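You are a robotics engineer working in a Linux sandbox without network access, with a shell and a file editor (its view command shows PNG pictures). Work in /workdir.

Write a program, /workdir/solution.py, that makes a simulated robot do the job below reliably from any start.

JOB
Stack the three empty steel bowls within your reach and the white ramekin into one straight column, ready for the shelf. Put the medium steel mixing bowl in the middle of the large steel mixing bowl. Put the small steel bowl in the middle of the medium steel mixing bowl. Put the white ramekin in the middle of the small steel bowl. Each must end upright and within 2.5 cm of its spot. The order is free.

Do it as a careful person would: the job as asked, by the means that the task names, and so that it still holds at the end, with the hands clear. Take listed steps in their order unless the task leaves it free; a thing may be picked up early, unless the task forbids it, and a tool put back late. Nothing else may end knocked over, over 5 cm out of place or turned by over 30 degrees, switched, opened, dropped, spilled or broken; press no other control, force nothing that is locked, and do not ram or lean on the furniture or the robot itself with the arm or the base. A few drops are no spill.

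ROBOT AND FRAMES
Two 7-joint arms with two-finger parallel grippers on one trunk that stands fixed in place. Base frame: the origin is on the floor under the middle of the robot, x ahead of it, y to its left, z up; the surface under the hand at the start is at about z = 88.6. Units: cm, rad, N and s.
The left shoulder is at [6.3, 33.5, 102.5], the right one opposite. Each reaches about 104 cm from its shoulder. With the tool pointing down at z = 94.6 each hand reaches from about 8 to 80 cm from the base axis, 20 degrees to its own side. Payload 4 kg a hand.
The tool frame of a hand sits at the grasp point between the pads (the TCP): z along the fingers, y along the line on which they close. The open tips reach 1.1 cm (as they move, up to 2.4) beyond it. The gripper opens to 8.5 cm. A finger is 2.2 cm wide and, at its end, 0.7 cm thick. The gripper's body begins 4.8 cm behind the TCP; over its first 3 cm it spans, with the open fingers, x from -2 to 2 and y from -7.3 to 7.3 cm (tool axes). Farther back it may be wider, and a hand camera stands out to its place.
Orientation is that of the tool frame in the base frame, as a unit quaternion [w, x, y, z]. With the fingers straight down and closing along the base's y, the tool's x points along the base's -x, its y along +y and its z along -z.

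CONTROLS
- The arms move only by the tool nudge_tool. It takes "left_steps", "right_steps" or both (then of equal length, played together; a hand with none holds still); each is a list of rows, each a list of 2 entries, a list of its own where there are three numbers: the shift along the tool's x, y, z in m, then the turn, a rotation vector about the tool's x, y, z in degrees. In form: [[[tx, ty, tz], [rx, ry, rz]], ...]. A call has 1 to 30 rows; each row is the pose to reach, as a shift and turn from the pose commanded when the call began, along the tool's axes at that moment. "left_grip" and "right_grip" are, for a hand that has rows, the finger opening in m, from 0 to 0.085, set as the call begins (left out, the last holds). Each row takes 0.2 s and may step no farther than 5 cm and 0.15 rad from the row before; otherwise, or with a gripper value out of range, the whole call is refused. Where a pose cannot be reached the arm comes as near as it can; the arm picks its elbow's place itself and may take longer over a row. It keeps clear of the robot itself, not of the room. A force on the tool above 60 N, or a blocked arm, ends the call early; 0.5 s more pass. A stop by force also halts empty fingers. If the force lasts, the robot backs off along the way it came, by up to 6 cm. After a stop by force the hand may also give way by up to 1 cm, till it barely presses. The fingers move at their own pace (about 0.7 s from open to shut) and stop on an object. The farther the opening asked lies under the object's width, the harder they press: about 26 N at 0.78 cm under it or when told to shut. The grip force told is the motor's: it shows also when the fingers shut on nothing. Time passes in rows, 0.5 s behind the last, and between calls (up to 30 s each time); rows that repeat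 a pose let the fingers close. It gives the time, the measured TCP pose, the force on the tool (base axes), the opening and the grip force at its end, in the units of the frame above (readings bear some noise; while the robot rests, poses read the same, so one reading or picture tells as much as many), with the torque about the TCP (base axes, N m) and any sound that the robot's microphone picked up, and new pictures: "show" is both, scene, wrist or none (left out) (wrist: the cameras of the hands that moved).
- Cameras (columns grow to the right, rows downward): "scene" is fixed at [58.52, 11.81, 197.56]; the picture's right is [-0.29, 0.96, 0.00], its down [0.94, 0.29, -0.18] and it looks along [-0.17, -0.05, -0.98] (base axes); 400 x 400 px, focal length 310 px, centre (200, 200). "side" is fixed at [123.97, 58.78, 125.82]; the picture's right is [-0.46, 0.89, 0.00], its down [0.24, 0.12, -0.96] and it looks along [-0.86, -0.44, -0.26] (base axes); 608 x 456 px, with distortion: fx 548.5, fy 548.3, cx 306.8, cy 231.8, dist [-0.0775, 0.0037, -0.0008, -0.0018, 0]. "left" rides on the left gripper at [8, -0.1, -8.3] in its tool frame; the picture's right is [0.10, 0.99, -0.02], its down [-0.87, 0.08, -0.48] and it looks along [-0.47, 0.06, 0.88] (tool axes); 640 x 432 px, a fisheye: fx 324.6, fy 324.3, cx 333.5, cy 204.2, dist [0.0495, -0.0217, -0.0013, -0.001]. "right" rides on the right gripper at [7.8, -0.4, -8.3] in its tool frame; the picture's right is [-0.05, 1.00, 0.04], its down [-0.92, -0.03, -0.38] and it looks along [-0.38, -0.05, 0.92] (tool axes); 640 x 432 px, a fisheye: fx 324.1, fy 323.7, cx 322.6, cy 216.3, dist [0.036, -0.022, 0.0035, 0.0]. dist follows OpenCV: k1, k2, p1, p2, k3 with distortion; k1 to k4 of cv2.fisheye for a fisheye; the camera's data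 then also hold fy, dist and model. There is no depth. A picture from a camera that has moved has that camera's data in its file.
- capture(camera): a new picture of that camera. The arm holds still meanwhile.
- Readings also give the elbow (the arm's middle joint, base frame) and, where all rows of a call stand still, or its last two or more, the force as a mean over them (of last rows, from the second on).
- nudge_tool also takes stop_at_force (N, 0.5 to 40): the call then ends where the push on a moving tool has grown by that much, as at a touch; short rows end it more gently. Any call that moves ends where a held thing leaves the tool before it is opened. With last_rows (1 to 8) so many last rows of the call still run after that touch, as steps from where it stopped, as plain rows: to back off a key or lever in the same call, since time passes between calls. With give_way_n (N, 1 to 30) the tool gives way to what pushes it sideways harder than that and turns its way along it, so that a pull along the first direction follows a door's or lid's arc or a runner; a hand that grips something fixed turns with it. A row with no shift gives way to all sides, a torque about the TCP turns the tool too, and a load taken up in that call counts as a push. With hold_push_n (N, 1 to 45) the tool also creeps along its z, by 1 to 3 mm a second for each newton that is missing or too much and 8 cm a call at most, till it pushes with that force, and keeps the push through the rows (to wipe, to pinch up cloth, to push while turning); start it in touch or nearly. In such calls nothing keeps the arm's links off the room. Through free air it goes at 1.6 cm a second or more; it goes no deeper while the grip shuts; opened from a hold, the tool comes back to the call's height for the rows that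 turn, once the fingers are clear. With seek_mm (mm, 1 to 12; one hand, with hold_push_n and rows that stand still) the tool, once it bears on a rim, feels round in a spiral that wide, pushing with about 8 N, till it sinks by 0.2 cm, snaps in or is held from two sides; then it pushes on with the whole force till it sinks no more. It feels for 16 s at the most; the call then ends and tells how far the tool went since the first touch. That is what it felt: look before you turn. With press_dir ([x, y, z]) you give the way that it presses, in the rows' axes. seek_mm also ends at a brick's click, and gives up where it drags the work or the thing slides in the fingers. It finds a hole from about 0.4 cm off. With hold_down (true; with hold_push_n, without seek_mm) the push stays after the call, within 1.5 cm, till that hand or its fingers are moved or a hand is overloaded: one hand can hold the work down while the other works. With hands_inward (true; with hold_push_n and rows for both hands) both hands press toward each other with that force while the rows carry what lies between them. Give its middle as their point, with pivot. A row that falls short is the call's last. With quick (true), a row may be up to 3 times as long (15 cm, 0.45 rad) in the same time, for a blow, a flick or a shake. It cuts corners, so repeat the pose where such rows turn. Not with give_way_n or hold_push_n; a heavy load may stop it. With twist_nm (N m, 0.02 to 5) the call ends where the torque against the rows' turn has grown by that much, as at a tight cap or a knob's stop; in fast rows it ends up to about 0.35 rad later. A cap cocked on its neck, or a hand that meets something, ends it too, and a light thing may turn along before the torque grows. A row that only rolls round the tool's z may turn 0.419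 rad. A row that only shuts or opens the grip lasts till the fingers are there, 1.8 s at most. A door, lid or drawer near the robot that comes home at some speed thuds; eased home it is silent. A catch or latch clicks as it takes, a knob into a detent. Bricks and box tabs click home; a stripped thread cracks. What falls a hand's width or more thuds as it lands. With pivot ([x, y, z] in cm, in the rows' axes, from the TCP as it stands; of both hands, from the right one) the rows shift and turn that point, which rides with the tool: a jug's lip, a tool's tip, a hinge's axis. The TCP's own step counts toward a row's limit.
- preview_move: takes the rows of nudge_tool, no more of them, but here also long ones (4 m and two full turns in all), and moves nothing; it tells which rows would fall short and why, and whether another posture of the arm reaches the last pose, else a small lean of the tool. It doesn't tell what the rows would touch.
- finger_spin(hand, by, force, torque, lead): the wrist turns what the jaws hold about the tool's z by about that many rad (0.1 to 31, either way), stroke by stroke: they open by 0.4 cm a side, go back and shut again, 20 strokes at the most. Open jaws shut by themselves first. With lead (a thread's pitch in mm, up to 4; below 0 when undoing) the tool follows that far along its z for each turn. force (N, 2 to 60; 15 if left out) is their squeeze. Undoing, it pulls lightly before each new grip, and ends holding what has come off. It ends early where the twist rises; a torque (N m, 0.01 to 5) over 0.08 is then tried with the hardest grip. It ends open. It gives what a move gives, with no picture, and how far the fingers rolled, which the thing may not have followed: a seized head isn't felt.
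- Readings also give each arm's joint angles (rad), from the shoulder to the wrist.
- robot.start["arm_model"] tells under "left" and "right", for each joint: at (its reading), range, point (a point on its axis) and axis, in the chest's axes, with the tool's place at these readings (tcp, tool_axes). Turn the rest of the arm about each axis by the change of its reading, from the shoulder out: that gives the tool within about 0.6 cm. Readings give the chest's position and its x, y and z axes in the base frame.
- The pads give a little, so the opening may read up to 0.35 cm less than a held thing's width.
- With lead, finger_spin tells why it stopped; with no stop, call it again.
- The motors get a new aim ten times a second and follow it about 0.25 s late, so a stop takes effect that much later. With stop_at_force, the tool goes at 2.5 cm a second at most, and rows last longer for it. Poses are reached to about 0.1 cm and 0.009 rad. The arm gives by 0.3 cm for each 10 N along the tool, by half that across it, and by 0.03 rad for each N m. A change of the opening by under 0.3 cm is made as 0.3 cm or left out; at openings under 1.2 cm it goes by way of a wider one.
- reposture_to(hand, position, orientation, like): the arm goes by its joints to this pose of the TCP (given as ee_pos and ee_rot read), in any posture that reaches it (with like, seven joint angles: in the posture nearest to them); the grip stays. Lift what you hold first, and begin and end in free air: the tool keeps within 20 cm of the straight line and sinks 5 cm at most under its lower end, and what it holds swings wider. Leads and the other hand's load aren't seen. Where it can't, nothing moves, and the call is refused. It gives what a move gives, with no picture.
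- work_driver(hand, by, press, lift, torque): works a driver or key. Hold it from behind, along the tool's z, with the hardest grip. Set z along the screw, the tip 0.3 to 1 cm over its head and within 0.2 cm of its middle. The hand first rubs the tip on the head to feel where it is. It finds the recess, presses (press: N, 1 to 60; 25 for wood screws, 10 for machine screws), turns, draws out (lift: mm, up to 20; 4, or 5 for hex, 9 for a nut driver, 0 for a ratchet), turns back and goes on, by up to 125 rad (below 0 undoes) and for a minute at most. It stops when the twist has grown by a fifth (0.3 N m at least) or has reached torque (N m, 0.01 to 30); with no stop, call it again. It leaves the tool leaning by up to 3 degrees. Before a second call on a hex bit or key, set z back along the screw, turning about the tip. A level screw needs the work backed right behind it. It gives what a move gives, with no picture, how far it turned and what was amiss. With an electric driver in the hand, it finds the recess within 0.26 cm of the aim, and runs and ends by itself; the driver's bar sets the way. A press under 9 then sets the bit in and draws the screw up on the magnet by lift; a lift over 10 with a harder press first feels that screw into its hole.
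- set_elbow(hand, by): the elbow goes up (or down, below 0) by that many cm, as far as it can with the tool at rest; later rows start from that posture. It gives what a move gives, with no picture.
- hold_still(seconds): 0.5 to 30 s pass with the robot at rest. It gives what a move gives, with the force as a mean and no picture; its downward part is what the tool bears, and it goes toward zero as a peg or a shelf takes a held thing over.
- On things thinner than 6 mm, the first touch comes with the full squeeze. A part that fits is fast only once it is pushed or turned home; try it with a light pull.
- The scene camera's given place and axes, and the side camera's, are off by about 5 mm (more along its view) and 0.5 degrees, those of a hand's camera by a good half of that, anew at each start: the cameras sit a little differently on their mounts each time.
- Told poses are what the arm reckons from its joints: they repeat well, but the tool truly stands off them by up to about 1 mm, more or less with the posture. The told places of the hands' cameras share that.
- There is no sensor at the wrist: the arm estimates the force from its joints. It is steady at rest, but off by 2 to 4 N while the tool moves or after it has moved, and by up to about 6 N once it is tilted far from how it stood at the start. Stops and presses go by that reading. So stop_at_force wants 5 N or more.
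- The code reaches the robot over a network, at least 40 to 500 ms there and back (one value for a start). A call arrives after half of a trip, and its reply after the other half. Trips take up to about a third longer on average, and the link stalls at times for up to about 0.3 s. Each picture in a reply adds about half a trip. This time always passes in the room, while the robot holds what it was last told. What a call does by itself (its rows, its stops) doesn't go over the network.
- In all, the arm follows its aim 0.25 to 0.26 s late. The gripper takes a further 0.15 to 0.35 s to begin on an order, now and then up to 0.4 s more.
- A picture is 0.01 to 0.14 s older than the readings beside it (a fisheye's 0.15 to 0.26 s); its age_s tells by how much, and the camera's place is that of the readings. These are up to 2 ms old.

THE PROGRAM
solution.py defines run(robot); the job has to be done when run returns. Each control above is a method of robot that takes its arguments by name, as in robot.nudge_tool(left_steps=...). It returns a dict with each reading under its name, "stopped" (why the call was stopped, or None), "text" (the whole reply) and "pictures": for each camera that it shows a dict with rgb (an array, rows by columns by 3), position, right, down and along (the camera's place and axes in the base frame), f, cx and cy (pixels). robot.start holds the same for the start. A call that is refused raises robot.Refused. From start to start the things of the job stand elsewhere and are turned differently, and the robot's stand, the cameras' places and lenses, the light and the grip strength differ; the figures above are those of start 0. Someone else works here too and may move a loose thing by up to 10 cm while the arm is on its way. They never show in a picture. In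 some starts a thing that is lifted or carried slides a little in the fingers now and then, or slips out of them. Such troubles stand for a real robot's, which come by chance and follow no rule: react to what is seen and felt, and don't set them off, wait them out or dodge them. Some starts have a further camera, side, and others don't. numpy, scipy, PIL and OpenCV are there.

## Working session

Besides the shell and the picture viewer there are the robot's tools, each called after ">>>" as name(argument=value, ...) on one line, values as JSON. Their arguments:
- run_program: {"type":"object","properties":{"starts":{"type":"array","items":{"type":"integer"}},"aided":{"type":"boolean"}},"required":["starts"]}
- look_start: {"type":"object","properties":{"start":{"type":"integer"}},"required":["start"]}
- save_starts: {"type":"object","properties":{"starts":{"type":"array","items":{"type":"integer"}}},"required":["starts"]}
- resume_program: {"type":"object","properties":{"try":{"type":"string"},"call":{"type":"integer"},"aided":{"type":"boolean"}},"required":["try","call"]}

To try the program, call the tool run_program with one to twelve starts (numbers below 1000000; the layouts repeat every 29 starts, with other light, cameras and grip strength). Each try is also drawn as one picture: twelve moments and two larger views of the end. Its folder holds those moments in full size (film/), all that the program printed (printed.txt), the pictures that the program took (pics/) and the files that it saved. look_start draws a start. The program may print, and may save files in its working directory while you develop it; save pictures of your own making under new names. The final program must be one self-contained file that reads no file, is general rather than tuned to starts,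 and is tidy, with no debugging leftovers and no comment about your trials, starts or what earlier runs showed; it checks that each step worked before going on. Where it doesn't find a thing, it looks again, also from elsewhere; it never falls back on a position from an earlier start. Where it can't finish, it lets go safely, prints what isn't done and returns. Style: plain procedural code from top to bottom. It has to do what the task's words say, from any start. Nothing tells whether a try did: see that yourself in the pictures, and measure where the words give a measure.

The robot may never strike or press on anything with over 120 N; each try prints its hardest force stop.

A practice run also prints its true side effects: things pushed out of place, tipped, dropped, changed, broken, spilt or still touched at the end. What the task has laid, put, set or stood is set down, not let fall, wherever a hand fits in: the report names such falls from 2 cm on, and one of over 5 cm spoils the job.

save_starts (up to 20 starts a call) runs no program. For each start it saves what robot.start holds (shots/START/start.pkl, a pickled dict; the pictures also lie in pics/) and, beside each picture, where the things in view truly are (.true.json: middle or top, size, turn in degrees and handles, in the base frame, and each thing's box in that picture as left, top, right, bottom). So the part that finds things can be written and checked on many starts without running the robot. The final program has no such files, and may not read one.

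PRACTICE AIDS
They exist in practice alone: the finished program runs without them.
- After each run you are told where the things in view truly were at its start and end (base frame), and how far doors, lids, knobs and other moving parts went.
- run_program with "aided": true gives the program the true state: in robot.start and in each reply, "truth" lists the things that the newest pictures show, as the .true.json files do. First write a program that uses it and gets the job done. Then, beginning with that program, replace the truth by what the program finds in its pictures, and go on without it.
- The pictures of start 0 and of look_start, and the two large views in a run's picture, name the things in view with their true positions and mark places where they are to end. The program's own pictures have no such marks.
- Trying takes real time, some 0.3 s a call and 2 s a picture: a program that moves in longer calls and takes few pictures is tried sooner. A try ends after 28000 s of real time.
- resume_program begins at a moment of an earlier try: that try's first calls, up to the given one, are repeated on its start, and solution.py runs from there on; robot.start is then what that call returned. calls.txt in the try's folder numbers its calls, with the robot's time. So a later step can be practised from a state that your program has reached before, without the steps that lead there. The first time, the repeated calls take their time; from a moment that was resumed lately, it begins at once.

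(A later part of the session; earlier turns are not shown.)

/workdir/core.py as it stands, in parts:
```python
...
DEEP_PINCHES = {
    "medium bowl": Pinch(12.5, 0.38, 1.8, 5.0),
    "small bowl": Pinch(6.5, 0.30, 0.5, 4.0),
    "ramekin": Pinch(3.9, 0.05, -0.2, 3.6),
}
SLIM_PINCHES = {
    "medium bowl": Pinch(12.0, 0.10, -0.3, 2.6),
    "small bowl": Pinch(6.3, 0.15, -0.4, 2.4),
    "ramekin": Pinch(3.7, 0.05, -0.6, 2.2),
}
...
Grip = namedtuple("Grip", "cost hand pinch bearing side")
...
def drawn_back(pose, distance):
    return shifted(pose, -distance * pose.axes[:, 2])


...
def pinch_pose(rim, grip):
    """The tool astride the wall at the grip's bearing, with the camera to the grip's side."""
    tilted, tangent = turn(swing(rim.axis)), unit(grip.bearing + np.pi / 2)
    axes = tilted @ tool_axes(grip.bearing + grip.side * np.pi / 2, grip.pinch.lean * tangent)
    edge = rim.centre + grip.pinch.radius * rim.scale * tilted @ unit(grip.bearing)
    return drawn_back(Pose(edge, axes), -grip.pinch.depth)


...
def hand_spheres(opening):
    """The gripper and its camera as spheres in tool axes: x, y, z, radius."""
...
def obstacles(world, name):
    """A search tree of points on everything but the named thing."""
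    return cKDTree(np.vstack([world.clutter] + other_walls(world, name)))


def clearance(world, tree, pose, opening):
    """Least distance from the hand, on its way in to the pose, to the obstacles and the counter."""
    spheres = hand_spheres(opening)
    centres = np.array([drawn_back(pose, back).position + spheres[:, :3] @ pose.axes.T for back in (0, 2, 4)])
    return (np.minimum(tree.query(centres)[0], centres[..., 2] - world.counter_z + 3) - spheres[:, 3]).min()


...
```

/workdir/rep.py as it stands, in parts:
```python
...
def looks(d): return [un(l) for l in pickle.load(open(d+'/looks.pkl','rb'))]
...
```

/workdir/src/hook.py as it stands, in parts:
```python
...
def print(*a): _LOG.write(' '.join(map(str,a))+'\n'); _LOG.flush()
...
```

```bash
cd /workdir && cat src/hook.py src/drop.py ed.py brief.py lg; ls runs | tail -30
```

```text
import pickle as _pk, time as _tm
_N={'large bowl':'large steel mixing bowl','medium bowl':'steel mixing bowl','small bowl':'small steel bowl','ramekin':'ramekin'}
_T={}; _L=[]; _F={}; _LOG=open('log.txt','w')
def print(*a): _LOG.write(' '.join(map(str,a))+'\n'); _LOG.flush()
class _R:
    def __init__(s,r): s.r=r; s.start=r.start; s.Refused=r.Refused; s.n=0
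    def __getattr__(s,k):
        def f(**kw):
            r=getattr(s.r,k)(**kw); s.n+=1
            if k=='capture': _T.update({t['name']:t for t in r.get('truth',[])})
            elif 'time_s' in r:
                h=kw.get('hand') or ('left' if 'left_steps' in kw else 'right')
                ex=[l[:150] for l in r['text'].split('\n') if not l.startswith(('left_','right_','chest','time_s')) and 'joints allow' not in l]
                print(f"  #{s.n} {r['time_s']} {k[:5]} {h[0]} n{len(kw.get(h+'_steps',[]))}",{a:b for a,b in kw.items() if 'grip' in a or 'force' in a} or '',r[h+'_ee_pos'],'F',r[h+'_force'],'w',r[h+'_width'],r[h+'_gripper_force'],'q',np.round(r[h+'_joint angles'],1).tolist(),ex or '')
            return r
        return f
_fit0,_look0,_run0,_plan0=fit_rim,look,run,plan_grip
def fit_rim(w,n,g):
    f=_fit0(w,n,g); _F.setdefault(n,[]).append(f); return f
def plan_grip(*a):
    g=_plan0(*a); print('PLAN',a[1],g and (round(g.cost,1),g.hand,round(np.degrees(g.bearing)),g.side,g.pinch.depth),a[2].centre.round(1)); return g
def look(w,*a,**k):
    import copy
    _T.clear(); _F.clear(); pre=copy.deepcopy({k:v for k,v in vars(w).items() if k not in('robot','views','readings')}); pre['readings']={k:v for k,v in w.readings.items() if k!='pictures'}
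    t0=_tm.process_time(); out=_look0(w,*a,**k)
    _L.append(dict(pre=pre,call=w.robot.n,truth=dict(_T),cams=len(w.views),args=(a,k),rims=dict(w.rims)))
    def plain(o):
        if isinstance(o,tuple) and hasattr(o,'_fields'): return ('NT',type(o).__name__,tuple(o))
        if isinstance(o,SimpleNamespace): return SimpleNamespace(**plain(vars(o)))
        if isinstance(o,list): return [plain(b) for b in o]
        if isinstance(o,dict): return {a:plain(b) for a,b in o.items()}
        return o
    _L[-1]=plain(_L[-1]); _pk.dump(_L,open('looks.pkl','wb'))
    o=f'LOOK{len(_L)-1} #{w.robot.n} {_tm.process_time()-t0:.1f}s'
    for n in NAMES:
        if n not in _F: continue
        r=w.rims.get(n); o+=f" | {n[0]}{'*' if w.held and w.held.name==n else ''}{'' if n in w.seen else ' UNSEEN'}"
        if r is None: o+=f" {max(f.support for f in _F[n]):.2f}"; continue
        o+=f" {max([f.support for f in _F[n] if np.linalg.norm(f.rim.centre-r.centre)<2],default=0):.2f}/{max([f.support for f in _F[n] if np.linalg.norm(f.rim.centre-r.centre)>2],default=0):.2f} t{np.degrees(tilt_of(r.axis)):.0f}"
        c=r.centre-r.axis*SHAPES[n].height/2
        if _N[n] in _T:
            t=_T[_N[n]]; e=c-t['centre']; o+=f"({t['tilt']}) e{e[0]:+.1f}{e[1]:+.1f}{e[2]:+.1f}"+(' BAD' if np.linalg.norm(e)>1 and n in w.seen else '')
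        else: o+=' @%.1f,%.1f,%.1f'%tuple(c)
    if w.held:
        e=band(w.held.name,w.held.rim)[1]; o+=' HOLD z%.1f sag%.0f'%(e[np.argmin(np.linalg.norm(e,axis=1)),2],np.degrees(np.arccos(min(1,w.held.rim.axis@w.held.first_rim.axis))))+' lean%.0f'%np.degrees(np.arcsin(abs(w.held.rim.axis[1])))
    print(o); return out
def run(robot): _run0(_R(robot))

# development only: open the fingers part way through a carry, to practise the recovery
_place0=place; _D={}
def place(w,grip,spot,z):
    if not _D: _D['rs']=np.random.default_rng(int(w.robot.start['pictures']['scene']['rgb'].sum()))
    n=w.held.name
    if DROP.get(n,0) and not spot:
        DROP[n]-=1; dist=_D['rs'].uniform(*DIST); p=seating_pose(w,grip,spot); a=w.rims[n].centre; b=seat_of(w,n).centre
        p=shifted(p,min(dist,gap(a,b))*unit(bearing_of(a-b))); w.failures[n].clear()
        if carry_above(w,p,z,14):
            print('DROP',n,round(dist,1))
            h=w.held; w.held=None; set_opening(w,h.hand,5); w.unsettled.add(n); w.rims[n]=rim_in_base(h.rim,tool_pose(w,h.hand))
        return False
    return _place0(w,grip,spot,z)
DROP={'medium bowl':1,'small bowl':1,'ramekin':3}; DIST=(4,20); MAX_TRANSFERS=30
def edit(f,*pairs):
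    s=open(f).read()
    for a,b in pairs:
        if isinstance(a,tuple): a=s[s.index(a[0]):s.index(a[1]) if a[1] else None]
        assert s.count(a)==1,a
        s=s.replace(a,b)
    open(f,'w').write(s)
import sys,re,rep,numpy as np,dev,core
for d in sys.argv[1:]:
    o=d.split('/')[-1]+':'; ex=[]
    for l in open(d+'/log.txt'):
        if l.startswith('PLAN'):
            m=re.search(r"\((?:np.float64\()?([\d.]+)\)?, '(\w)\w+', (-?\d+), (-?\d), (-?[\d.]+)",l); o+=f" [{l[5]} {m[2]} c{m[1]} d{m[5]}]" if m else f' [{l[5]} NONE]'
        elif l.startswith('LOOK'):
            m=re.search(r'HOLD z(\S+) sag(\d+)',l)
            if m: o+=f' {m[1]}/{m[2]}'
            if ex and ex[-1].startswith('DROP') and '->' not in ex[-1]: ex[-1]+=' -> tilts '+' '.join(re.findall(r't\d+\((\d+)\)',l))+' '+l.split()[0]
            for p in l.strip().split('|')[1:]:
                if 'UNSEEN' in p or 'BAD' in p: ex.append(l.split()[0]+p)
        elif l.startswith('  #'):
            if l.strip().endswith("['heard: thud']"): pass
            elif "['" in l or '["' in l:
                if "'stop_at_force': 5" in l and 'changed by' in l: o+=' T'
                else: ex.append(re.sub(r' q \[[^]]*\]','',l.strip())[:200])
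        else: ex.append(l.strip())
    print(o)
    for e in ex: print('     ',e)
sed -e 's/ q \[[^]]*\]//' -e 's/nudge //' -e "s/{'stop_at_force': \([0-9]*\)}/S\1/" -e 's/(.* hand): the force on the tool changed.*//' $1/log.txt | sed -n "$2" | cut -c1-215
004_start0
007_start12
007_start8
008_start0
008_start11
008_start13
008_start14
008_start15
008_start16
008_start17
008_start18
008_start19
008_start4
009_start32
010_start30
010_start31
010_start32
010_start33
010_start34
010_start35
010_start36
010_start37
011_start38
011_start39
011_start40
011_start41
011_start42
011_start43
011_start44
011_start45
```

```bash
cd /workdir && cat rep.py dev.py | head -120; python3 brief.py runs/011_start39 runs/011_start41 runs/011_start45 | cut -c1-260 | head -90
```

```text
import os; os.environ['OMP_NUM_THREADS']='1'; os.environ['OPENBLAS_NUM_THREADS']='1'
import pickle,glob,numpy as np,dev,core
from types import SimpleNamespace
def un(o):
    if isinstance(o,tuple) and len(o)==3 and isinstance(o[0],str) and o[0]=='NT': return getattr(core,o[1])(*o[2])
    if isinstance(o,SimpleNamespace): return SimpleNamespace(**un(vars(o)))
    if isinstance(o,list): return [un(b) for b in o]
    if isinstance(o,dict): return {a:un(b) for a,b in o.items()}
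    return o
def looks(d): return [un(l) for l in pickle.load(open(d+'/looks.pkl','rb'))]
def files(d,k):
    L=looks(d); fs=[f for f in sorted(glob.glob(d+'/pics/*.png')) if not f.split('/')[-1].startswith('000')]
    a=sum(l['cams'] for l in L[:k]); return fs[a:a+L[k]['cams']]
def pics(d,k): return {f[:-4].split('_')[-1]:dev.loadpic(f) for f in files(d,k)}
import json,glob,pickle,numpy as np,cv2
from PIL import Image
def load(s):
    T={}
    for f in glob.glob(f'shots/{s}/pics/*.true.json'):
        for t in json.load(open(f))['things']: T[t['name']]=t
    return pickle.load(open(f'shots/{s}/start.pkl','rb')),T
NAMES={'large':'large steel mixing bowl','medium':'steel mixing bowl','small':'small steel bowl','ramekin':'ramekin'}
def project(cam,P):
    d=np.asarray(P,float)-np.asarray(cam['position'])
    x,y,z=d@np.asarray(cam['right']),d@np.asarray(cam['down']),d@np.asarray(cam['along'])
    k=cam.get('dist')
    if cam.get('model')=='fisheye':
        r=np.hypot(x,y)+1e-9; t=np.arctan2(r,z); t2=t*t
        s=t*(1+t2*(k[0]+t2*(k[1]+t2*(k[2]+t2*k[3]))))/r
        u,v=x*s,y*s
    else:
        u,v=x/z,y/z
        if k is not None:
            r2=u*u+v*v; s=1+r2*(k[0]+r2*(k[1]+r2*k[4]))
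            u,v=u*s+2*k[2]*u*v+k[3]*(r2+2*u*u),v*s+k[2]*(r2+2*v*v)+2*k[3]*u*v
    return np.stack([cam['cx']+cam['f']*u,cam['cy']+cam.get('fy',cam['f'])*v],-1)
def trim(t,n=60,s=1,z=None):
    a=np.linspace(0,2*np.pi,n,endpoint=False); y=np.radians(t['yaw'])
    p=np.stack([t['size'][0]/2*np.cos(a)*s,t['size'][1]/2*np.sin(a)*s],1)@np.array([[np.cos(y),np.sin(y)],[-np.sin(y),np.cos(y)]])
    return np.c_[p+t['centre'][:2],np.full(n,t['foot_top_z'][1] if z is None else z)]
def loadpic(f):
    c=json.load(open(f[:-4]+'.json')); c={k:(np.array(v) if isinstance(v,list) else v) for k,v in c.items()}
    c['rgb']=np.array(Image.open(f).convert('RGB')); return c
N={'large bowl':'large steel mixing bowl','medium bowl':'steel mixing bowl','small bowl':'small steel bowl','ramekin':'ramekin'}
def crop(cam,pts,S=170):
    uv=project(cam,pts.reshape(-1,3)); m=(uv.min(0)+uv.max(0))/2; h=np.ptp(uv,axis=0).max()*0.7
    k=S/(2*h); M=np.array([[k,0,S/2-k*m[0]],[0,k,S/2-k*m[1]]])
    im=cv2.warpAffine(cam['rgb'],M,(S,S),flags=cv2.INTER_CUBIC)
    for p in uv*k+M[:,2]: cv2.circle(im,tuple(int(round(x)) for x in p),0,(0,255,0),-1)
    return im
011_start39: [m l c1.8 d1.8] -1.9/1 [m r c24.3 d1.8] [m r c32.1 d1.8] [m l c26.9 d1.8] [m r c37.5 d1.8] [s l c0.7 d0.5] [s l c0.7 d0.5] -0.6/0 [s r c0.0 d0.5] -0.6/4 -0.5/7 -0.9/9 T [r l c1.1 d-0.2] 0.3/2
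      DROP medium bowl 13.9 -> tilts 0 0 0 0 LOOK4
      #48 102.1 nudge r n11 {'stop_at_force': 8} [42.42, -4.21, 98.84] F [1.3, 1.1, 5.9] w 5.75 0.4 ["stopped in row 8 (right hand): the force on the tool changed by as much as was asked; the commanded pose
      #60 124.2 nudge r n13 {'stop_at_force': 10} [42.13, -31.4, 102.7] F [-0.7, 0.5, 2.7] w 5.05 0.1 ["stopped in row 13 (right hand): the force on the tool changed by as much as was asked; the commanded p
      #74 152.1 nudge l n13 {'stop_at_force': 10} [42.33, -5.07, 102.93] F [0.5, -0.8, 2.7] w 5.0 0.1 ["stopped in row 13 (left hand): the force on the tool changed by as much as was asked; the commanded po
      #88 181.5 nudge r n13 {'stop_at_force': 10} [53.06, -31.49, 102.8] F [-0.5, -0.1, 3.4] w 5.05 0.3 ["stopped in row 13 (right hand): the force on the tool changed by as much as was asked; the commanded
      DROP small bowl 19.5 -> tilts 0 0 25 0 LOOK20
      DROP ramekin 4.6 -> tilts 0 0 68 12 LOOK30
      LOOK30 s UNSEEN 0.05/0.27 t2(68) e-0.8-0.1-2.4 
      LOOK30 r UNSEEN 0.03/0.35 t0(12) e-0.9+1.2+12.2
      LOOK31 s UNSEEN 0.19/0.27 t2(68) e-0.8-0.1-2.4 
      LOOK32 s UNSEEN 0.16/0.28 t2(68) e-0.8-0.1-2.4 
      LOOK33 s UNSEEN 0.09/0.29 t2(68) e-0.8-0.1-2.4 
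      LOOK33 r UNSEEN 0.13/0.34 t12(12) e-0.2-0.1+0.3
      Not done: the small bowl is not seen to stand in the middle of the medium bowl.
      Not done: the ramekin is not seen to stand in the middle of the small bowl.
011_start41: [m r c0.3 d1.8] [m r c0.3 d1.8] -2.0/0 [m r c22.1 d-0.3] 1.1/12 1.1/13 1.1/12 T [s r c0.0 d0.5] -0.5/0
      DROP medium bowl 9.7 -> tilts 0 4 0 0 LOOK7
      DROP small bowl 10.2 -> tilts 0 0 174 0 LOOK17
      LOOK17 s UNSEEN -0.13/0.35 t7(174) e-1.7+11.4+13.2 
      LOOK18 s UNSEEN -0.13/0.30 t7(174) e-1.7+11.4+13.2 
      LOOK19 s UNSEEN -0.11/0.33 t7(174) e-1.7+11.4+13.2 
      LOOK20 s UNSEEN -0.11/0.33 t7(174) e-1.7+11.4+13.2 
      Not done: the small bowl is not seen to stand in the middle of the medium bowl.
      Not done: the ramekin is not seen to stand in the middle of the small bowl.
011_start45: [m l c0.0 d1.8] -1.9/2 [m r c21.9 d1.8] [m r c21.0 d1.8] [m r c20.0 d1.8] [m r c23.1 d1.8] [s l c0.8 d0.5] -0.5/1 [s r c12.3 d0.5] -0.5/1 -0.4/1 -0.6/2 T [r l c1.4 d-0.2] -0.1/2 [r r c10.4 d-0.2] 0.2/1 0.4/1 0.3/1 T [s r c12.4 d0.5] 0.0/4 -0.3/4 -
      DROP medium bowl 13.4 -> tilts 0 0 0 LOOK4
      #42 94.1 nudge r n13 {'stop_at_force': 10} [52.57, -26.93, 102.58] F [-1.6, -0.7, 1.9] w 5.0 0.0 ["stopped in row 13 (right hand): the force on the tool changed by as much as was asked; the commanded 
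      #54 115.0 nudge r n13 {'stop_at_force': 10} [43.03, -21.65, 102.58] F [-1.2, -1.5, 3.7] w 5.04 0.0 ["stopped in row 13 (right hand): the force on the tool changed by as much as was asked; the commande
      #66 138.6 nudge r n13 {'stop_at_force': 10} [41.22, -18.35, 102.58] F [-0.5, -0.4, 3.3] w 5.0 0.1 ["stopped in row 13 (right hand): the force on the tool changed by as much as was asked; the commanded
      #78 162.8 nudge r n13 {'stop_at_force': 10} [41.14, -18.37, 102.59] F [-0.1, 1.3, 3.1] w 5.0 0.1 ["stopped in row 13 (right hand): the force on the tool changed by as much as was asked; the commanded 
      DROP small bowl 5.9 -> tilts 0 0 0 LOOK16
      DROP ramekin 9.0 -> tilts 0 42 29 LOOK26
      LOOK26 s UNSEEN 0.24/0.25 t2(42) e-1.1-0.2-1.4 
      LOOK26 r UNSEEN 0.00/0.29 t0(29) e-3.8+5.5+11.6
      DROP ramekin 19.2 -> tilts 0 0 0 LOOK45
      #302 613.5 nudge r n18 {'stop_at_force': 10} [45.26, 2.03, 101.88] F [0.5, -2.5, 5.7] w 3.6 0.4 ["stopped in row 14 (right hand): the force on the tool changed by as much as was asked; the commanded p
      #309 625.0 nudge r n5  [43.44, 0.58, 122.64] F [0.7, -0.4, 1.4] w 3.6 0.1 ['right hand out of reach, approached as far as the arm can: row 5 (row 5: joint 6 at its end (1 is at the shoulder); short by
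      #316 646.5 nudge l n18 {'stop_at_force': 10} [45.05, 2.94, 98.07] F [0.7, 0.2, -0.5] w 3.6 0.0 ["stopped in row 18 (left hand): the force on the tool changed by as much as was asked; the commanded pos
      #329 673.6 nudge r n18 {'stop_at_force': 10} [48.87, -0.35, 101.74] F [-0.1, -0.9, 3.2] w 3.6 0.2 ["stopped in row 14 (right hand): the force on the tool changed by as much as was asked; the commanded
      #341 697.5 nudge r n18 {'stop_at_force': 10} [45.09, 2.97, 97.94] F [1.1, -2.6, 4.5] w 3.64 1.1 ["stopped in row 18 (right hand): the force on the tool changed by as much as was asked; the commanded p
      #353 719.7 nudge r n18 {'stop_at_force': 10} [48.67, -0.52, 101.75] F [1.0, -0.8, 4.0] w 3.6 0.4 ["stopped in row 14 (right hand): the force on the tool changed by as much as was asked; the commanded 
      #360 731.0 nudge r n5  [45.74, -3.02, 122.51] F [1.1, -1.2, 2.2] w 3.6 0.1 ['right hand out of reach, approached as far as the arm can: row 5 (row 5: joint 6 at its end (1 is at the shoulder); short b
      #367 754.2 nudge l n18 {'stop_at_force': 10} [44.99, 2.89, 98.01] F [1.5, 0.2, 0.9] w 3.6 0.2 ["stopped in row 18 (left hand): the force on the tool changed by as much as was asked; the commanded pose
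      #380 781.7 nudge r n18 {'stop_at_force': 10} [48.69, -0.06, 101.74] F [1.7, -3.0, 5.9] w 3.6 0.1 ["stopped in row 14 (right hand): the force on the tool changed by as much as was asked; the commanded 
      DROP ramekin 8.0 -> tilts 0 0 35 16 LOOK63
      LOOK63 s UNSEEN 0.09/0.20 t2(35) e-3.8+5.0-0.6 
      LOOK63 r UNSEEN 0.01/0.32 t0(16) e-3.6+11.6+11.3
      LOOK67 r* UNSEEN 0.24/0.21 t16(17) e+0.5-0.1+0.3 HOLD z0.2 sag0 lean3
```

```bash
cd /workdir && cat > t1.py <<'E'
import rep,core,numpy as np,sys
from core import *
from types import SimpleNamespace
def W(d,k):
    L=rep.looks(d)[k]; w=SimpleNamespace(**L['pre']); w.rims=L['rims']; return w
def show(w,name):
    rim,tree=w.rims[name],obstacles(w,name)
    for lab,p in(('deep',DEEP_PINCHES[name]),('slim',SLIM_PINCHES[name])):
        out=[]
        for b in range(0,360,30):
            g=Grip(0,'left',p,np.radians(b),1); pose=pinch_pose(rim,g)
            sp=hand_spheres(p.opening)
            c=np.array([drawn_back(pose,back).position+sp[:,:3]@pose.axes.T for back in np.arange(0,8,.5)])
            d=(tree.query(c)[0]-sp[:,3]); i=np.unravel_index(d.argmin(),d.shape)
            out.append(f'{clearance(w,tree,pose,p.opening):.1f}/{d.min():.1f}(s{i[1]},b{i[0]/2})')
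        print(name,lab,' '.join(out))
if __name__=='__main__':
  for d,k,n in (('runs/011_start45',5,'medium bowl'),('runs/011_start39',5,'medium bowl'),('runs/011_start41',8,'medium bowl'),('runs/011_start45',47,'ramekin'),('runs/008_start11',-1,'ramekin'),('runs/008_start11',-1,'small bowl'),('runs/008_start11',-1,'medium bowl')):
    w=W(d,k); print(d,{a:(b.centre.round(1).tolist(),round(b.scale,3)) for a,b in w.rims.items()}); show(w,n)
E
python3 t1.py; sh lg runs/011_start45 '1,60p' | grep -n -A14 'DROP'
```

```text
runs/011_start45 {'large bowl': ([54.3, -13.0, 99.6], np.float64(0.999)), 'medium bowl': ([54.4, -12.9, 97.4], np.float64(1.001)), 'small bowl': ([38.8, 36.2, 93.6], np.float64(0.999)), 'ramekin': ([46.0, 18.1, 92.4], np.float64(1.019))}
medium bowl deep -0.0/-0.5(s1,b3.0) -0.0/-0.5(s1,b1.0) -0.0/-0.5(s1,b1.0) -0.0/-0.5(s1,b3.0) 0.0/-0.5(s1,b3.0) 0.0/-0.5(s1,b3.0) 0.0/-0.5(s1,b3.0) 0.0/-0.6(s1,b3.0) 0.0/-0.6(s1,b3.0) 0.0/-0.6(s1,b3.0) 0.0/-0.6(s1,b3.0) 0.0/-0.5(s1,b3.0)
medium bowl slim -0.6/-0.6(s2,b0.0) -0.6/-0.6(s2,b0.0) -0.6/-0.6(s2,b0.0) -0.6/-0.6(s2,b0.0) -0.5/-0.5(s2,b0.0) -0.5/-0.5(s2,b0.0) -0.4/-0.4(s2,b0.0) -0.4/-0.4(s2,b0.0) -0.4/-0.4(s2,b0.0) -0.4/-0.4(s2,b0.0) -0.5/-0.5(s2,b0.0) -0.5/-0.5(s2,b0.0)
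runs/011_start39 {'large bowl': ([47.2, -16.1, 99.7], np.float64(1.001)), 'medium bowl': ([47.2, -16.2, 97.9], np.float64(1.001)), 'small bowl': ([39.6, 31.0, 93.8], np.float64(1.002)), 'ramekin': ([42.3, 13.8, 92.7], np.float64(0.979))}
medium bowl deep -0.1/-0.5(s1,b2.5) -0.2/-0.5(s1,b4.5) -0.2/-0.5(s1,b4.5) -0.1/-0.5(s1,b4.5) -0.0/-0.4(s1,b3.0) 0.1/-0.5(s1,b3.0) 0.1/-0.6(s1,b3.0) 0.1/-0.7(s1,b3.0) 0.1/-0.7(s1,b3.0) 0.0/-0.7(s1,b3.0) -0.0/-0.7(s1,b3.0) -0.1/-0.5(s1,b3.0)
medium bowl slim 0.0/0.0(s2,b0.0) 0.1/0.1(s2,b0.0) 0.2/0.2(s2,b0.0) 0.1/0.1(s2,b0.0) 0.0/0.0(s2,b0.0) -0.1/-0.1(s2,b0.0) -0.3/-0.3(s2,b0.0) -0.4/-0.4(s2,b0.0) -0.4/-0.4(s2,b0.0) -0.4/-0.4(s2,b0.0) -0.3/-0.3(s2,b0.0) -0.1/-0.1(s2,b0.0)
runs/011_start41 {'large bowl': ([45.3, -25.3, 99.7], np.float64(0.999)), 'medium bowl': ([44.5, -26.1, 98.0], np.float64(1.004)), 'small bowl': ([34.8, 17.9, 93.9], np.float64(0.982)), 'ramekin': ([32.8, 1.9, 92.5], np.float64(1.014))}
medium bowl deep -0.1/-0.2(s2,b0.5) -0.1/-0.5(s2,b1.0) -0.1/-0.6(s2,b1.0) 0.1/-0.1(s2,b0.5) 0.1/-0.4(s1,b3.0) -0.2/-0.5(s1,b0.5) -0.3/-0.3(s1,b0.0) -0.2/-0.2(s1,b0.0) -0.2/-0.3(s0,b1.5) -0.2/-0.2(s1,b0.0) -0.4/-0.5(s1,b0.5) 0.0/-0.4(s1,b3.0)
medium bowl slim 0.2/0.2(s2,b0.0) 0.2/0.2(s2,b0.0) 0.2/0.2(s2,b0.0) 0.1/0.1(s2,b0.0) -0.2/-0.2(s2,b0.0) -0.0/-0.0(s2,b0.0) 0.4/0.4(s2,b0.0) 0.5/0.2(s1,b1.0) 0.5/0.1(s1,b1.0) 0.6/0.5(s1,b1.0) 0.2/0.2(s2,b0.0) 0.0/0.0(s2,b0.0)
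runs/011_start45 {'large bowl': ([54.2, -13.2, 99.6], np.float64(0.997)), 'medium bowl': ([54.2, -13.0, 97.4], np.float64(0.999)), 'small bowl': ([54.4, -13.4, 94.0], np.float64(0.997)), 'ramekin': ([48.7, 3.7, 92.2], np.float64(0.998))}
ramekin deep -0.6/-0.6(s12,b0.0) -0.2/-0.2(s9,b0.0) -0.6/-0.6(s9,b0.0) -0.8/-0.8(s9,b0.0) -0.7/-0.7(s9,b0.0) -0.7/-0.7(s9,b0.0) -0.3/-0.3(s9,b0.0) -0.4/-0.4(s12,b0.0) -0.7/-0.7(s3,b0.0) -0.1/-0.6(s6,b7.0) -0.1/-0.3(s6,b7.0) -1.4/-1.4(s3,b0.0)
ramekin slim -0.4/-0.4(s3,b2.0) -0.0/-0.0(s9,b0.0) -0.4/-0.4(s9,b0.0) -0.6/-0.6(s9,b0.0) -0.5/-0.5(s9,b0.0) -0.5/-0.5(s9,b0.0) -0.1/-0.1(s9,b0.0) -0.0/-0.0(s12,b0.0) -0.6/-0.6(s3,b0.0) -0.2/-0.5(s6,b4.5) -0.1/-0.3(s1,b1.5) -1.0/-1.0(s3,b0.0)
runs/008_start11 {'large bowl': ([47.0, -24.6, 101.1], np.float64(0.997)), 'medium bowl': ([46.8, -24.5, 99.0], np.float64(0.999)), 'small bowl': ([46.6, -24.8, 96.0], np.float64(0.999)), 'ramekin': ([46.6, -24.8, 95.8], np.float64(1.001))}
ramekin deep -0.6/-0.6(s1,b0.0) -0.3/-0.7(s1,b0.5) -0.5/-0.6(s1,b0.5) -0.5/-0.6(s1,b0.5) -0.4/-0.7(s1,b0.5) -0.5/-0.6(s1,b0.5) -0.7/-0.7(s1,b0.0) -0.5/-0.5(s1,b0.0) -0.3/-0.3(s1,b0.0) -0.3/-0.3(s1,b0.0) -0.4/-0.4(s1,b0.0) -0.6/-0.6(s1,b0.0)
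ramekin slim 0.3/0.3(s1,b0.0) 0.2/0.2(s1,b0.0) 0.2/0.2(s1,b0.5) 0.2/0.1(s1,b0.5) 0.1/0.1(s1,b0.0) 0.1/0.1(s1,b0.0) 0.2/0.2(s1,b0.0) 0.4/0.4(s1,b0.0) 0.5/0.5(s1,b0.0) 0.6/0.6(s1,b0.0) 0.5/0.5(s1,b0.0) 0.4/0.4(s1,b0.0)
runs/008_start11 {'large bowl': ([47.0, -24.6, 101.1], np.float64(0.997)), 'medium bowl': ([46.8, -24.5, 99.0], np.float64(0.999)), 'small bowl': ([46.6, -24.8, 96.0], np.float64(0.999)), 'ramekin': ([46.6, -24.8, 95.8], np.float64(1.001))}
small bowl deep -0.9/-0.9(s3,b0.0) -0.8/-0.8(s3,b0.5) -0.7/-0.8(s3,b0.5) -0.7/-0.8(s3,b0.5) -0.8/-0.8(s3,b0.0) -0.9/-0.9(s3,b0.0) -1.1/-1.1(s3,b0.0) -1.3/-1.3(s3,b0.0) -1.5/-1.5(s3,b0.0) -1.4/-1.4(s3,b0.0) -1.2/-1.2(s3,b0.0) -1.0/-1.0(s3,b0.0)
small bowl slim 0.1/0.1(s5,b0.0) 0.2/0.2(s5,b0.0) 0.2/0.2(s5,b0.5) 0.2/0.1(s5,b0.5) 0.1/0.1(s5,b0.5) 0.0/0.0(s5,b0.0) 0.0/0.0(s5,b0.0) 0.0/0.0(s5,b0.0) 0.0/0.0(s6,b0.0) 0.0/0.0(s6,b0.0) 0.1/0.1(s6,b0.0) 0.1/0.1(s5,b0.0)
runs/008_start11 {'large bowl': ([47.0, -24.6, 101.1], np.float64(0.997)), 'medium bowl': ([46.8, -24.5, 99.0], np.float64(0.999)), 'small bowl': ([46.6, -24.8, 96.0], np.float64(0.999)), 'ramekin': ([46.6, -24.8, 95.8], np.float64(1.001))}
medium bowl deep -0.1/-0.6(s1,b3.5) 0.0/-0.5(s1,b3.0) 0.1/-0.6(s1,b3.0) 0.0/-0.6(s1,b3.0) -0.0/-0.6(s1,b1.0) -0.0/-0.7(s1,b1.0) 0.0/-0.6(s1,b3.0) 0.1/-0.5(s1,b3.0) -0.0/-0.5(s1,b3.0) -0.1/-0.6(s1,b3.5) -0.2/-0.6(s1,b3.5) -0.2/-0.6(s1,b3.5)
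medium bowl slim -0.5/-0.5(s2,b0.0) -0.4/-0.4(s2,b0.0) -0.4/-0.4(s2,b0.0) -0.4/-0.4(s2,b0.0) -0.4/-0.4(s2,b0.0) -0.4/-0.4(s2,b0.0) -0.5/-0.5(s2,b0.0) -0.5/-0.5(s2,b0.0) -0.5/-0.5(s2,b0.0) -0.5/-0.5(s2,b0.0) -0.5/-0.5(s2,b0.0) -0.5/-0.5(s2,b0.0)
18:DROP medium bowl 13.4
19-  #29 62.5 l n1 {'left_grip': 0.05} [51.84, 7.02, 112.24] F [1.7, 1.2, -1.7] w 4.96 0.0 
20-  #30 65.2 l n10  [51.04, 7.89, 117.54] F [0.2, 1.4, -1.8] w 4.96 0.0 
21-  #31 68.3 l n12  [35.89, 42.03, 123.02] F [0.2, -0.4, -0.9] w 4.96 0.2 
22-  #32 69.6 r n3  [36.03, -41.94, 123.0] F [-2.0, -0.5, 2.8] w 8.52 0.1 
23-LOOK4 #36 10.9s | l 0.54/0.00 t0 @54.3,-13.0,93.8 | m 0.62/0.34 t0(0) e-0.0+0.1+0.2 | s 0.55/0.25 t1(0) e-0.1+0.5+0.1 | r 0.69/0.24 t3(0) e+0.1+0.5+0.3
24-PLAN medium bowl (np.float64(21.9), 'right', -98, 1, 1.8) [ 54.3 -13.   97.4]
25-  #37 85.1 r n9 {'right_grip': 0.05} [52.42, -27.24, 112.04] F [-0.1, 1.4, 0.1] w 5.04 0.1 
26-LOOK5 #41 2.9s | l 0.52/0.30 t0(0) e-0.1+0.2-0.0 | m 0.68/0.00 t0(0) e-0.0+0.2+0.2 | s 0.65/0.15 t2(0) e-0.2+0.4+0.1 | r 0.71/0.06 t2(0) e+0.1+0.5+0.2
27-  #42 94.1 r n13 S10 [52.57, -26.93, 102.58] F [-1.6, -0.7, 1.9] w 5.0 0.0 ["stopped in row 13 
28-  #43 97.5 r n10  [52.43, -28.92, 107.5] F [-2.4, 0.9, -0.5] w 5.0 0.1 
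29-  #44 99.0 r n4  [52.37, -28.89, 112.0] F [-0.7, 1.1, -0.3] w 5.04 0.1 
30-LOOK6 #48 3.1s | l 0.58/0.00 t0(0) e-0.0+0.2-0.0 | m 0.66/0.31 t0(0) e-0.0+0.2+0.2 | s 0.64/0.14 t2(0) e-0.2+0.4+0.1 | r 0.70/0.02 t3(0) e+0.0+0.4+0.2
31-PLAN medium bowl (np.float64(21.0), 'right', -142, 1, 1.8) [ 54.1 -13.   97.3]
32-  #49 105.8 r n9 {'right_grip': 0.05} [43.02, -21.6, 112.0] F [-0.8, 0.6, 1.3] w 5.04 0.1 
```

```bash
cd /workdir && python3 brief.py runs/011_start42 runs/011_start44 runs/011_start38| cut -c1-330 | head -90
```

```text
011_start42: [m r c1.2 d1.8] -1.9/1 [m l c1.5 d1.8] -1.7/2 -1.8/1 -1.8/2 T [s r c0.2 d0.5] -0.4/2 [s r c22.6 d-0.4] 0.5/5 0.5/5 0.4/4 T [r r c0.2 d-0.2] 0.4/1 [r r c3.8 d-0.2] 0.5/2 0.3/3 0.2/4 T [s r c17.6 d0.5] -0.2/4 -0.2/3 -0.1/4 T [r r c0.6 d-0.2] 0.4/1 [r r c9.5 d-0.2] 0.1/2 T [r r c6.9 d-0.2] 0.6/4 0.5/3 0.3/2 T [s r c9.0
      DROP medium bowl 16.0 -> tilts 0 0 0 0 LOOK4
      DROP small bowl 4.8 -> tilts 0 0 0 0 LOOK14
      LOOK22 s UNSEEN 0.17/0.19 t2(0) e-0.2-0.5-0.1 
      LOOK23 s UNSEEN 0.20/0.18 t2(0) e-0.2-0.5-0.1 
      DROP ramekin 13.4 -> tilts 0 0 34 15 LOOK24
      LOOK24 s UNSEEN 0.02/0.20 t2(34) e-0.4+5.6-1.2 
      LOOK28 s UNSEEN 0.04/0.19 t26(33) e-0.2-2.4+0.4 
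      LOOK29 s UNSEEN -0.17/0.20 t26(33) e-0.2-2.4+0.4 
      LOOK30 s UNSEEN -0.08/0.20 t26(33) e-0.2-2.4+0.4 
      LOOK31 s UNSEEN -0.27/0.22 t26(33) e-0.2-2.4+0.4 
      LOOK32 s UNSEEN -0.19/0.24 t26(33) e-0.2-2.4+0.4 
      LOOK42 s UNSEEN 0.24/0.20 t1(1) e+0.1+0.1-0.0 
      DROP ramekin 11.9 -> tilts 0 0 8 43 LOOK44
      #317 593.1 nudge r n23  [45.31, -1.55, 107.5] F [-1.5, -0.1, -1.7] w 0.68 31.6 ['right hand out of reach, approached as far as the arm can: row 21 (row 21: joint 1 at its end (1 is at the shoulder); s
      #319 595.3 nudge r n4  [45.38, -1.55, 107.6] F [-1.7, -0.7, -2.2] w 0.68 31.6 ['right hand out of reach, approached as far as the arm can: row 2 (row 2: joint 1 at its end (1 is at the shoulder); shor
      #321 597.6 nudge r n4  [45.49, -1.46, 107.54] F [-0.5, -0.5, -2.8] w 0.68 31.5 ['right hand out of reach, approached as far as the arm can: row 2 (row 2: joint 1 at its end (1 is at the shoulder); sho
      LOOK48 r UNSEEN -0.12/0.11 t45(45) e-0.0+0.0+14.1
      LOOK49 r UNSEEN -0.13/0.25 t45(45) e-0.0+0.0+14.1
      LOOK50 r UNSEEN -0.14/0.34 t45(45) e-0.0+0.0+14.1
      LOOK56 s UNSEEN 0.22/0.20 t3(0) e+0.3+0.0-0.0 
      LOOK67 s UNSEEN 0.20/0.20 t1(0) e+0.1-0.4-0.2 
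      DROP ramekin 8.1 -> tilts 0 0 68 4 LOOK69
      LOOK69 s UNSEEN 0.13/0.24 t2(68) e+0.0+6.0-2.2 
      LOOK69 r 0.52/0.30 t42(4) e-0.0+0.3+4.0 BAD
      LOOK70 r 0.42/0.24 t41(4) e+0.2+0.3+4.1 BAD
      LOOK71 r UNSEEN 0.02/0.29 t41(4) e+0.2+0.3+4.1
      LOOK72 r 0.46/0.29 t40(4) e-0.1+0.0+3.9 BAD
      LOOK73 r 0.41/0.24 t42(4) e+0.1+0.2+4.0 BAD
      LOOK74 r 0.26/0.27 t41(4) e-0.0-0.2+3.7 BAD
      LOOK75 r UNSEEN -0.17/0.33 t41(4) e-0.0-0.2+3.7
      LOOK76 r UNSEEN 0.19/0.29 t41(4) e-0.0-0.2+3.7
      LOOK77 r 0.42/0.26 t42(4) e+0.2+0.2+4.0 BAD
      LOOK78 r 0.26/0.24 t40(4) e+0.1-0.4+3.7 BAD
      LOOK79 r UNSEEN 0.09/0.17 t40(4) e+0.1-0.4+3.7
      LOOK80 r UNSEEN 0.21/0.15 t40(4) e+0.1-0.4+3.7
      LOOK81 r 0.37/0.29 t42(4) e+0.2+0.2+4.1 BAD
      LOOK82 r UNSEEN 0.25/0.32 t42(4) e+0.2+0.2+4.1
      LOOK83 r 0.30/0.28 t43(4) e+0.1-0.2+3.8 BAD
      LOOK84 r 0.38/0.27 t42(4) e+0.2-0.1+3.9 BAD
      LOOK85 r UNSEEN 0.04/0.31 t42(4) e+0.2-0.1+3.9
      LOOK86 r UNSEEN 0.25/0.30 t42(4) e+0.2-0.1+3.9
      LOOK87 r 0.36/0.26 t43(4) e+0.2+0.1+4.0 BAD
      LOOK88 r UNSEEN 0.19/0.27 t43(4) e+0.2+0.1+4.0
      LOOK89 r UNSEEN 0.22/0.18 t43(4) e+0.2+0.1+4.0
      LOOK90 r 0.37/0.21 t43(4) e+0.3+0.0+4.1 BAD
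      LOOK91 r 0.28/0.20 t41(4) e-0.1-0.6+3.8 BAD
      LOOK92 r UNSEEN -0.12/0.27 t41(4) e-0.1-0.6+3.8
      LOOK93 r UNSEEN 0.15/0.32 t41(4) e-0.1-0.6+3.8
      LOOK94 r 0.38/0.27 t42(4) e+0.2+0.2+4.0 BAD
      LOOK95 r UNSEEN 0.15/0.29 t42(4) e+0.2+0.2+4.0
      LOOK96 r 0.27/0.28 t40(4) e+0.0-0.2+3.7 BAD
      LOOK97 r 0.35/0.27 t42(4) e+0.2+0.2+4.0 BAD
      LOOK98 r UNSEEN 0.11/0.28 t42(4) e+0.2+0.2+4.0
      LOOK99 r UNSEEN 0.07/0.29 t42(4) e+0.2+0.2+4.0
      LOOK100 r 0.37/0.27 t43(4) e+0.2+0.0+4.0 BAD
      LOOK101 r UNSEEN 0.20/0.30 t43(4) e+0.2+0.0+4.0
      LOOK102 r 0.29/0.30 t41(4) e-0.1-0.1+3.9 BAD
      LOOK103 r 0.38/0.29 t42(4) e+0.3+0.2+4.1 BAD
      LOOK104 r UNSEEN 0.19/0.27 t42(4) e+0.3+0.2+4.1
      LOOK105 r 0.33/0.27 t43(4) e+0.1-0.2+3.9 BAD
      LOOK106 r 0.38/0.24 t43(4) e+0.2+0.2+4.1 BAD
      LOOK107 r UNSEEN 0.07/0.27 t43(4) e+0.2+0.2+4.1
      LOOK108 r 0.29/0.29 t42(4) e+0.2-0.3+3.7 BAD
      LOOK109 r 0.38/0.28 t42(4) e+0.2+0.0+4.0 BAD
      LOOK110 r UNSEEN 0.23/0.25 t42(4) e+0.2+0.0+4.0
      LOOK111 r 0.25/0.27 t40(4) e-0.0-0.3+3.7 BAD
      LOOK112 r UNSEEN 0.21/0.27 t40(4) e-0.0-0.3+3.7
      LOOK113 r 0.42/0.36 t35(4) e+0.2-0.4+3.5 BAD
      LOOK114 r 0.44/0.30 t34(4) e+0.1-0.4+3.6 BAD
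      LOOK115 r UNSEEN -0.20/0.27 t34(4) e+0.1-0.4+3.6
      LOOK116 r 0.46/0.30 t33(4) e+0.0-0.3+3.6 BAD
      LOOK117 r 0.33/0.29 t33(4) e+0.3+0.1+3.9 BAD
      LOOK118 r UNSEEN 0.19/0.28 t33(4) e+0.3+0.1+3.9
      #756 1363.9 nudge r n10  [47.03, -23.05, 115.26] F [0.7, -0.3, -0.9] w 3.6 0.0 ['right hand out of reach, approached as far as the arm can: row 7 (row 7: joint 6 at its end (1 is at the shoulder); sho
      LOOK119 r 0.26/0.30 t36(4) e-0.1-0.1+3.7 BAD
      #761 1368.7 nudge r n5  [47.0, -23.1, 115.56] F [0.6, 0.1, -0.5] w 3.6 0.0 ['right hand out of reach, approached as far as the arm can: row 1 (row 1: joint 6 at its end (1 is at the shoulder); short b
      LOOK120 r 0.31/0.32 t37(4) e+0.3-0.2+3.8 BAD
      LOOK121 r UNSEEN 0.04/0.26 t37(4) e+0.3-0.2+3.8
      LOOK122 r 0.38/0.25 t38(4) e+0.4-0.4+3.7 BAD
      LOOK123 r 0.35/0.23 t41(4) e+0.2+0.0+3.9 BAD
      LOOK124 r UNSEEN 0.11/0.29 t41(4) e+0.2+0.0+3.9
      LOOK125 r 0.26/0.30 t42(4) e+0.3-0.4+3.5 BAD
      LOOK126 r 0.41/0.30 t42(4) e+0.2+0.1+4.0 BAD
      LOOK127 r UNSEEN 0.18/0.32 t42(4) e+0.2+0.1+4.0
      LOOK128 r 0.36/0.32 t41(4) e-0.1-0.0+3.9 BAD
      LOOK129 r 0.41/0.31 t42(4) e+0.1+0.1+3.9 BAD
      Not done: the small bowl is not seen to stand in the middle of the medium bowl.
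      Not done: the ramekin is not seen to stand in the middle of the small bowl.
011_start44: [m l c0.7 d1.8] [m r c0.4 d1.8] -1.8/1 [m r c25.7 d1.8] [m r c23.2 d1.8] [m r c25.4 d1.8] [m r c25.2 d1.8] [s l c2.2 d0.5] -0.7/5 [s r c16.9 d0.5] 0.2/2 -0.2/1 0.0/3 T [r r c0.1 d-0.2] 0.2/0
```

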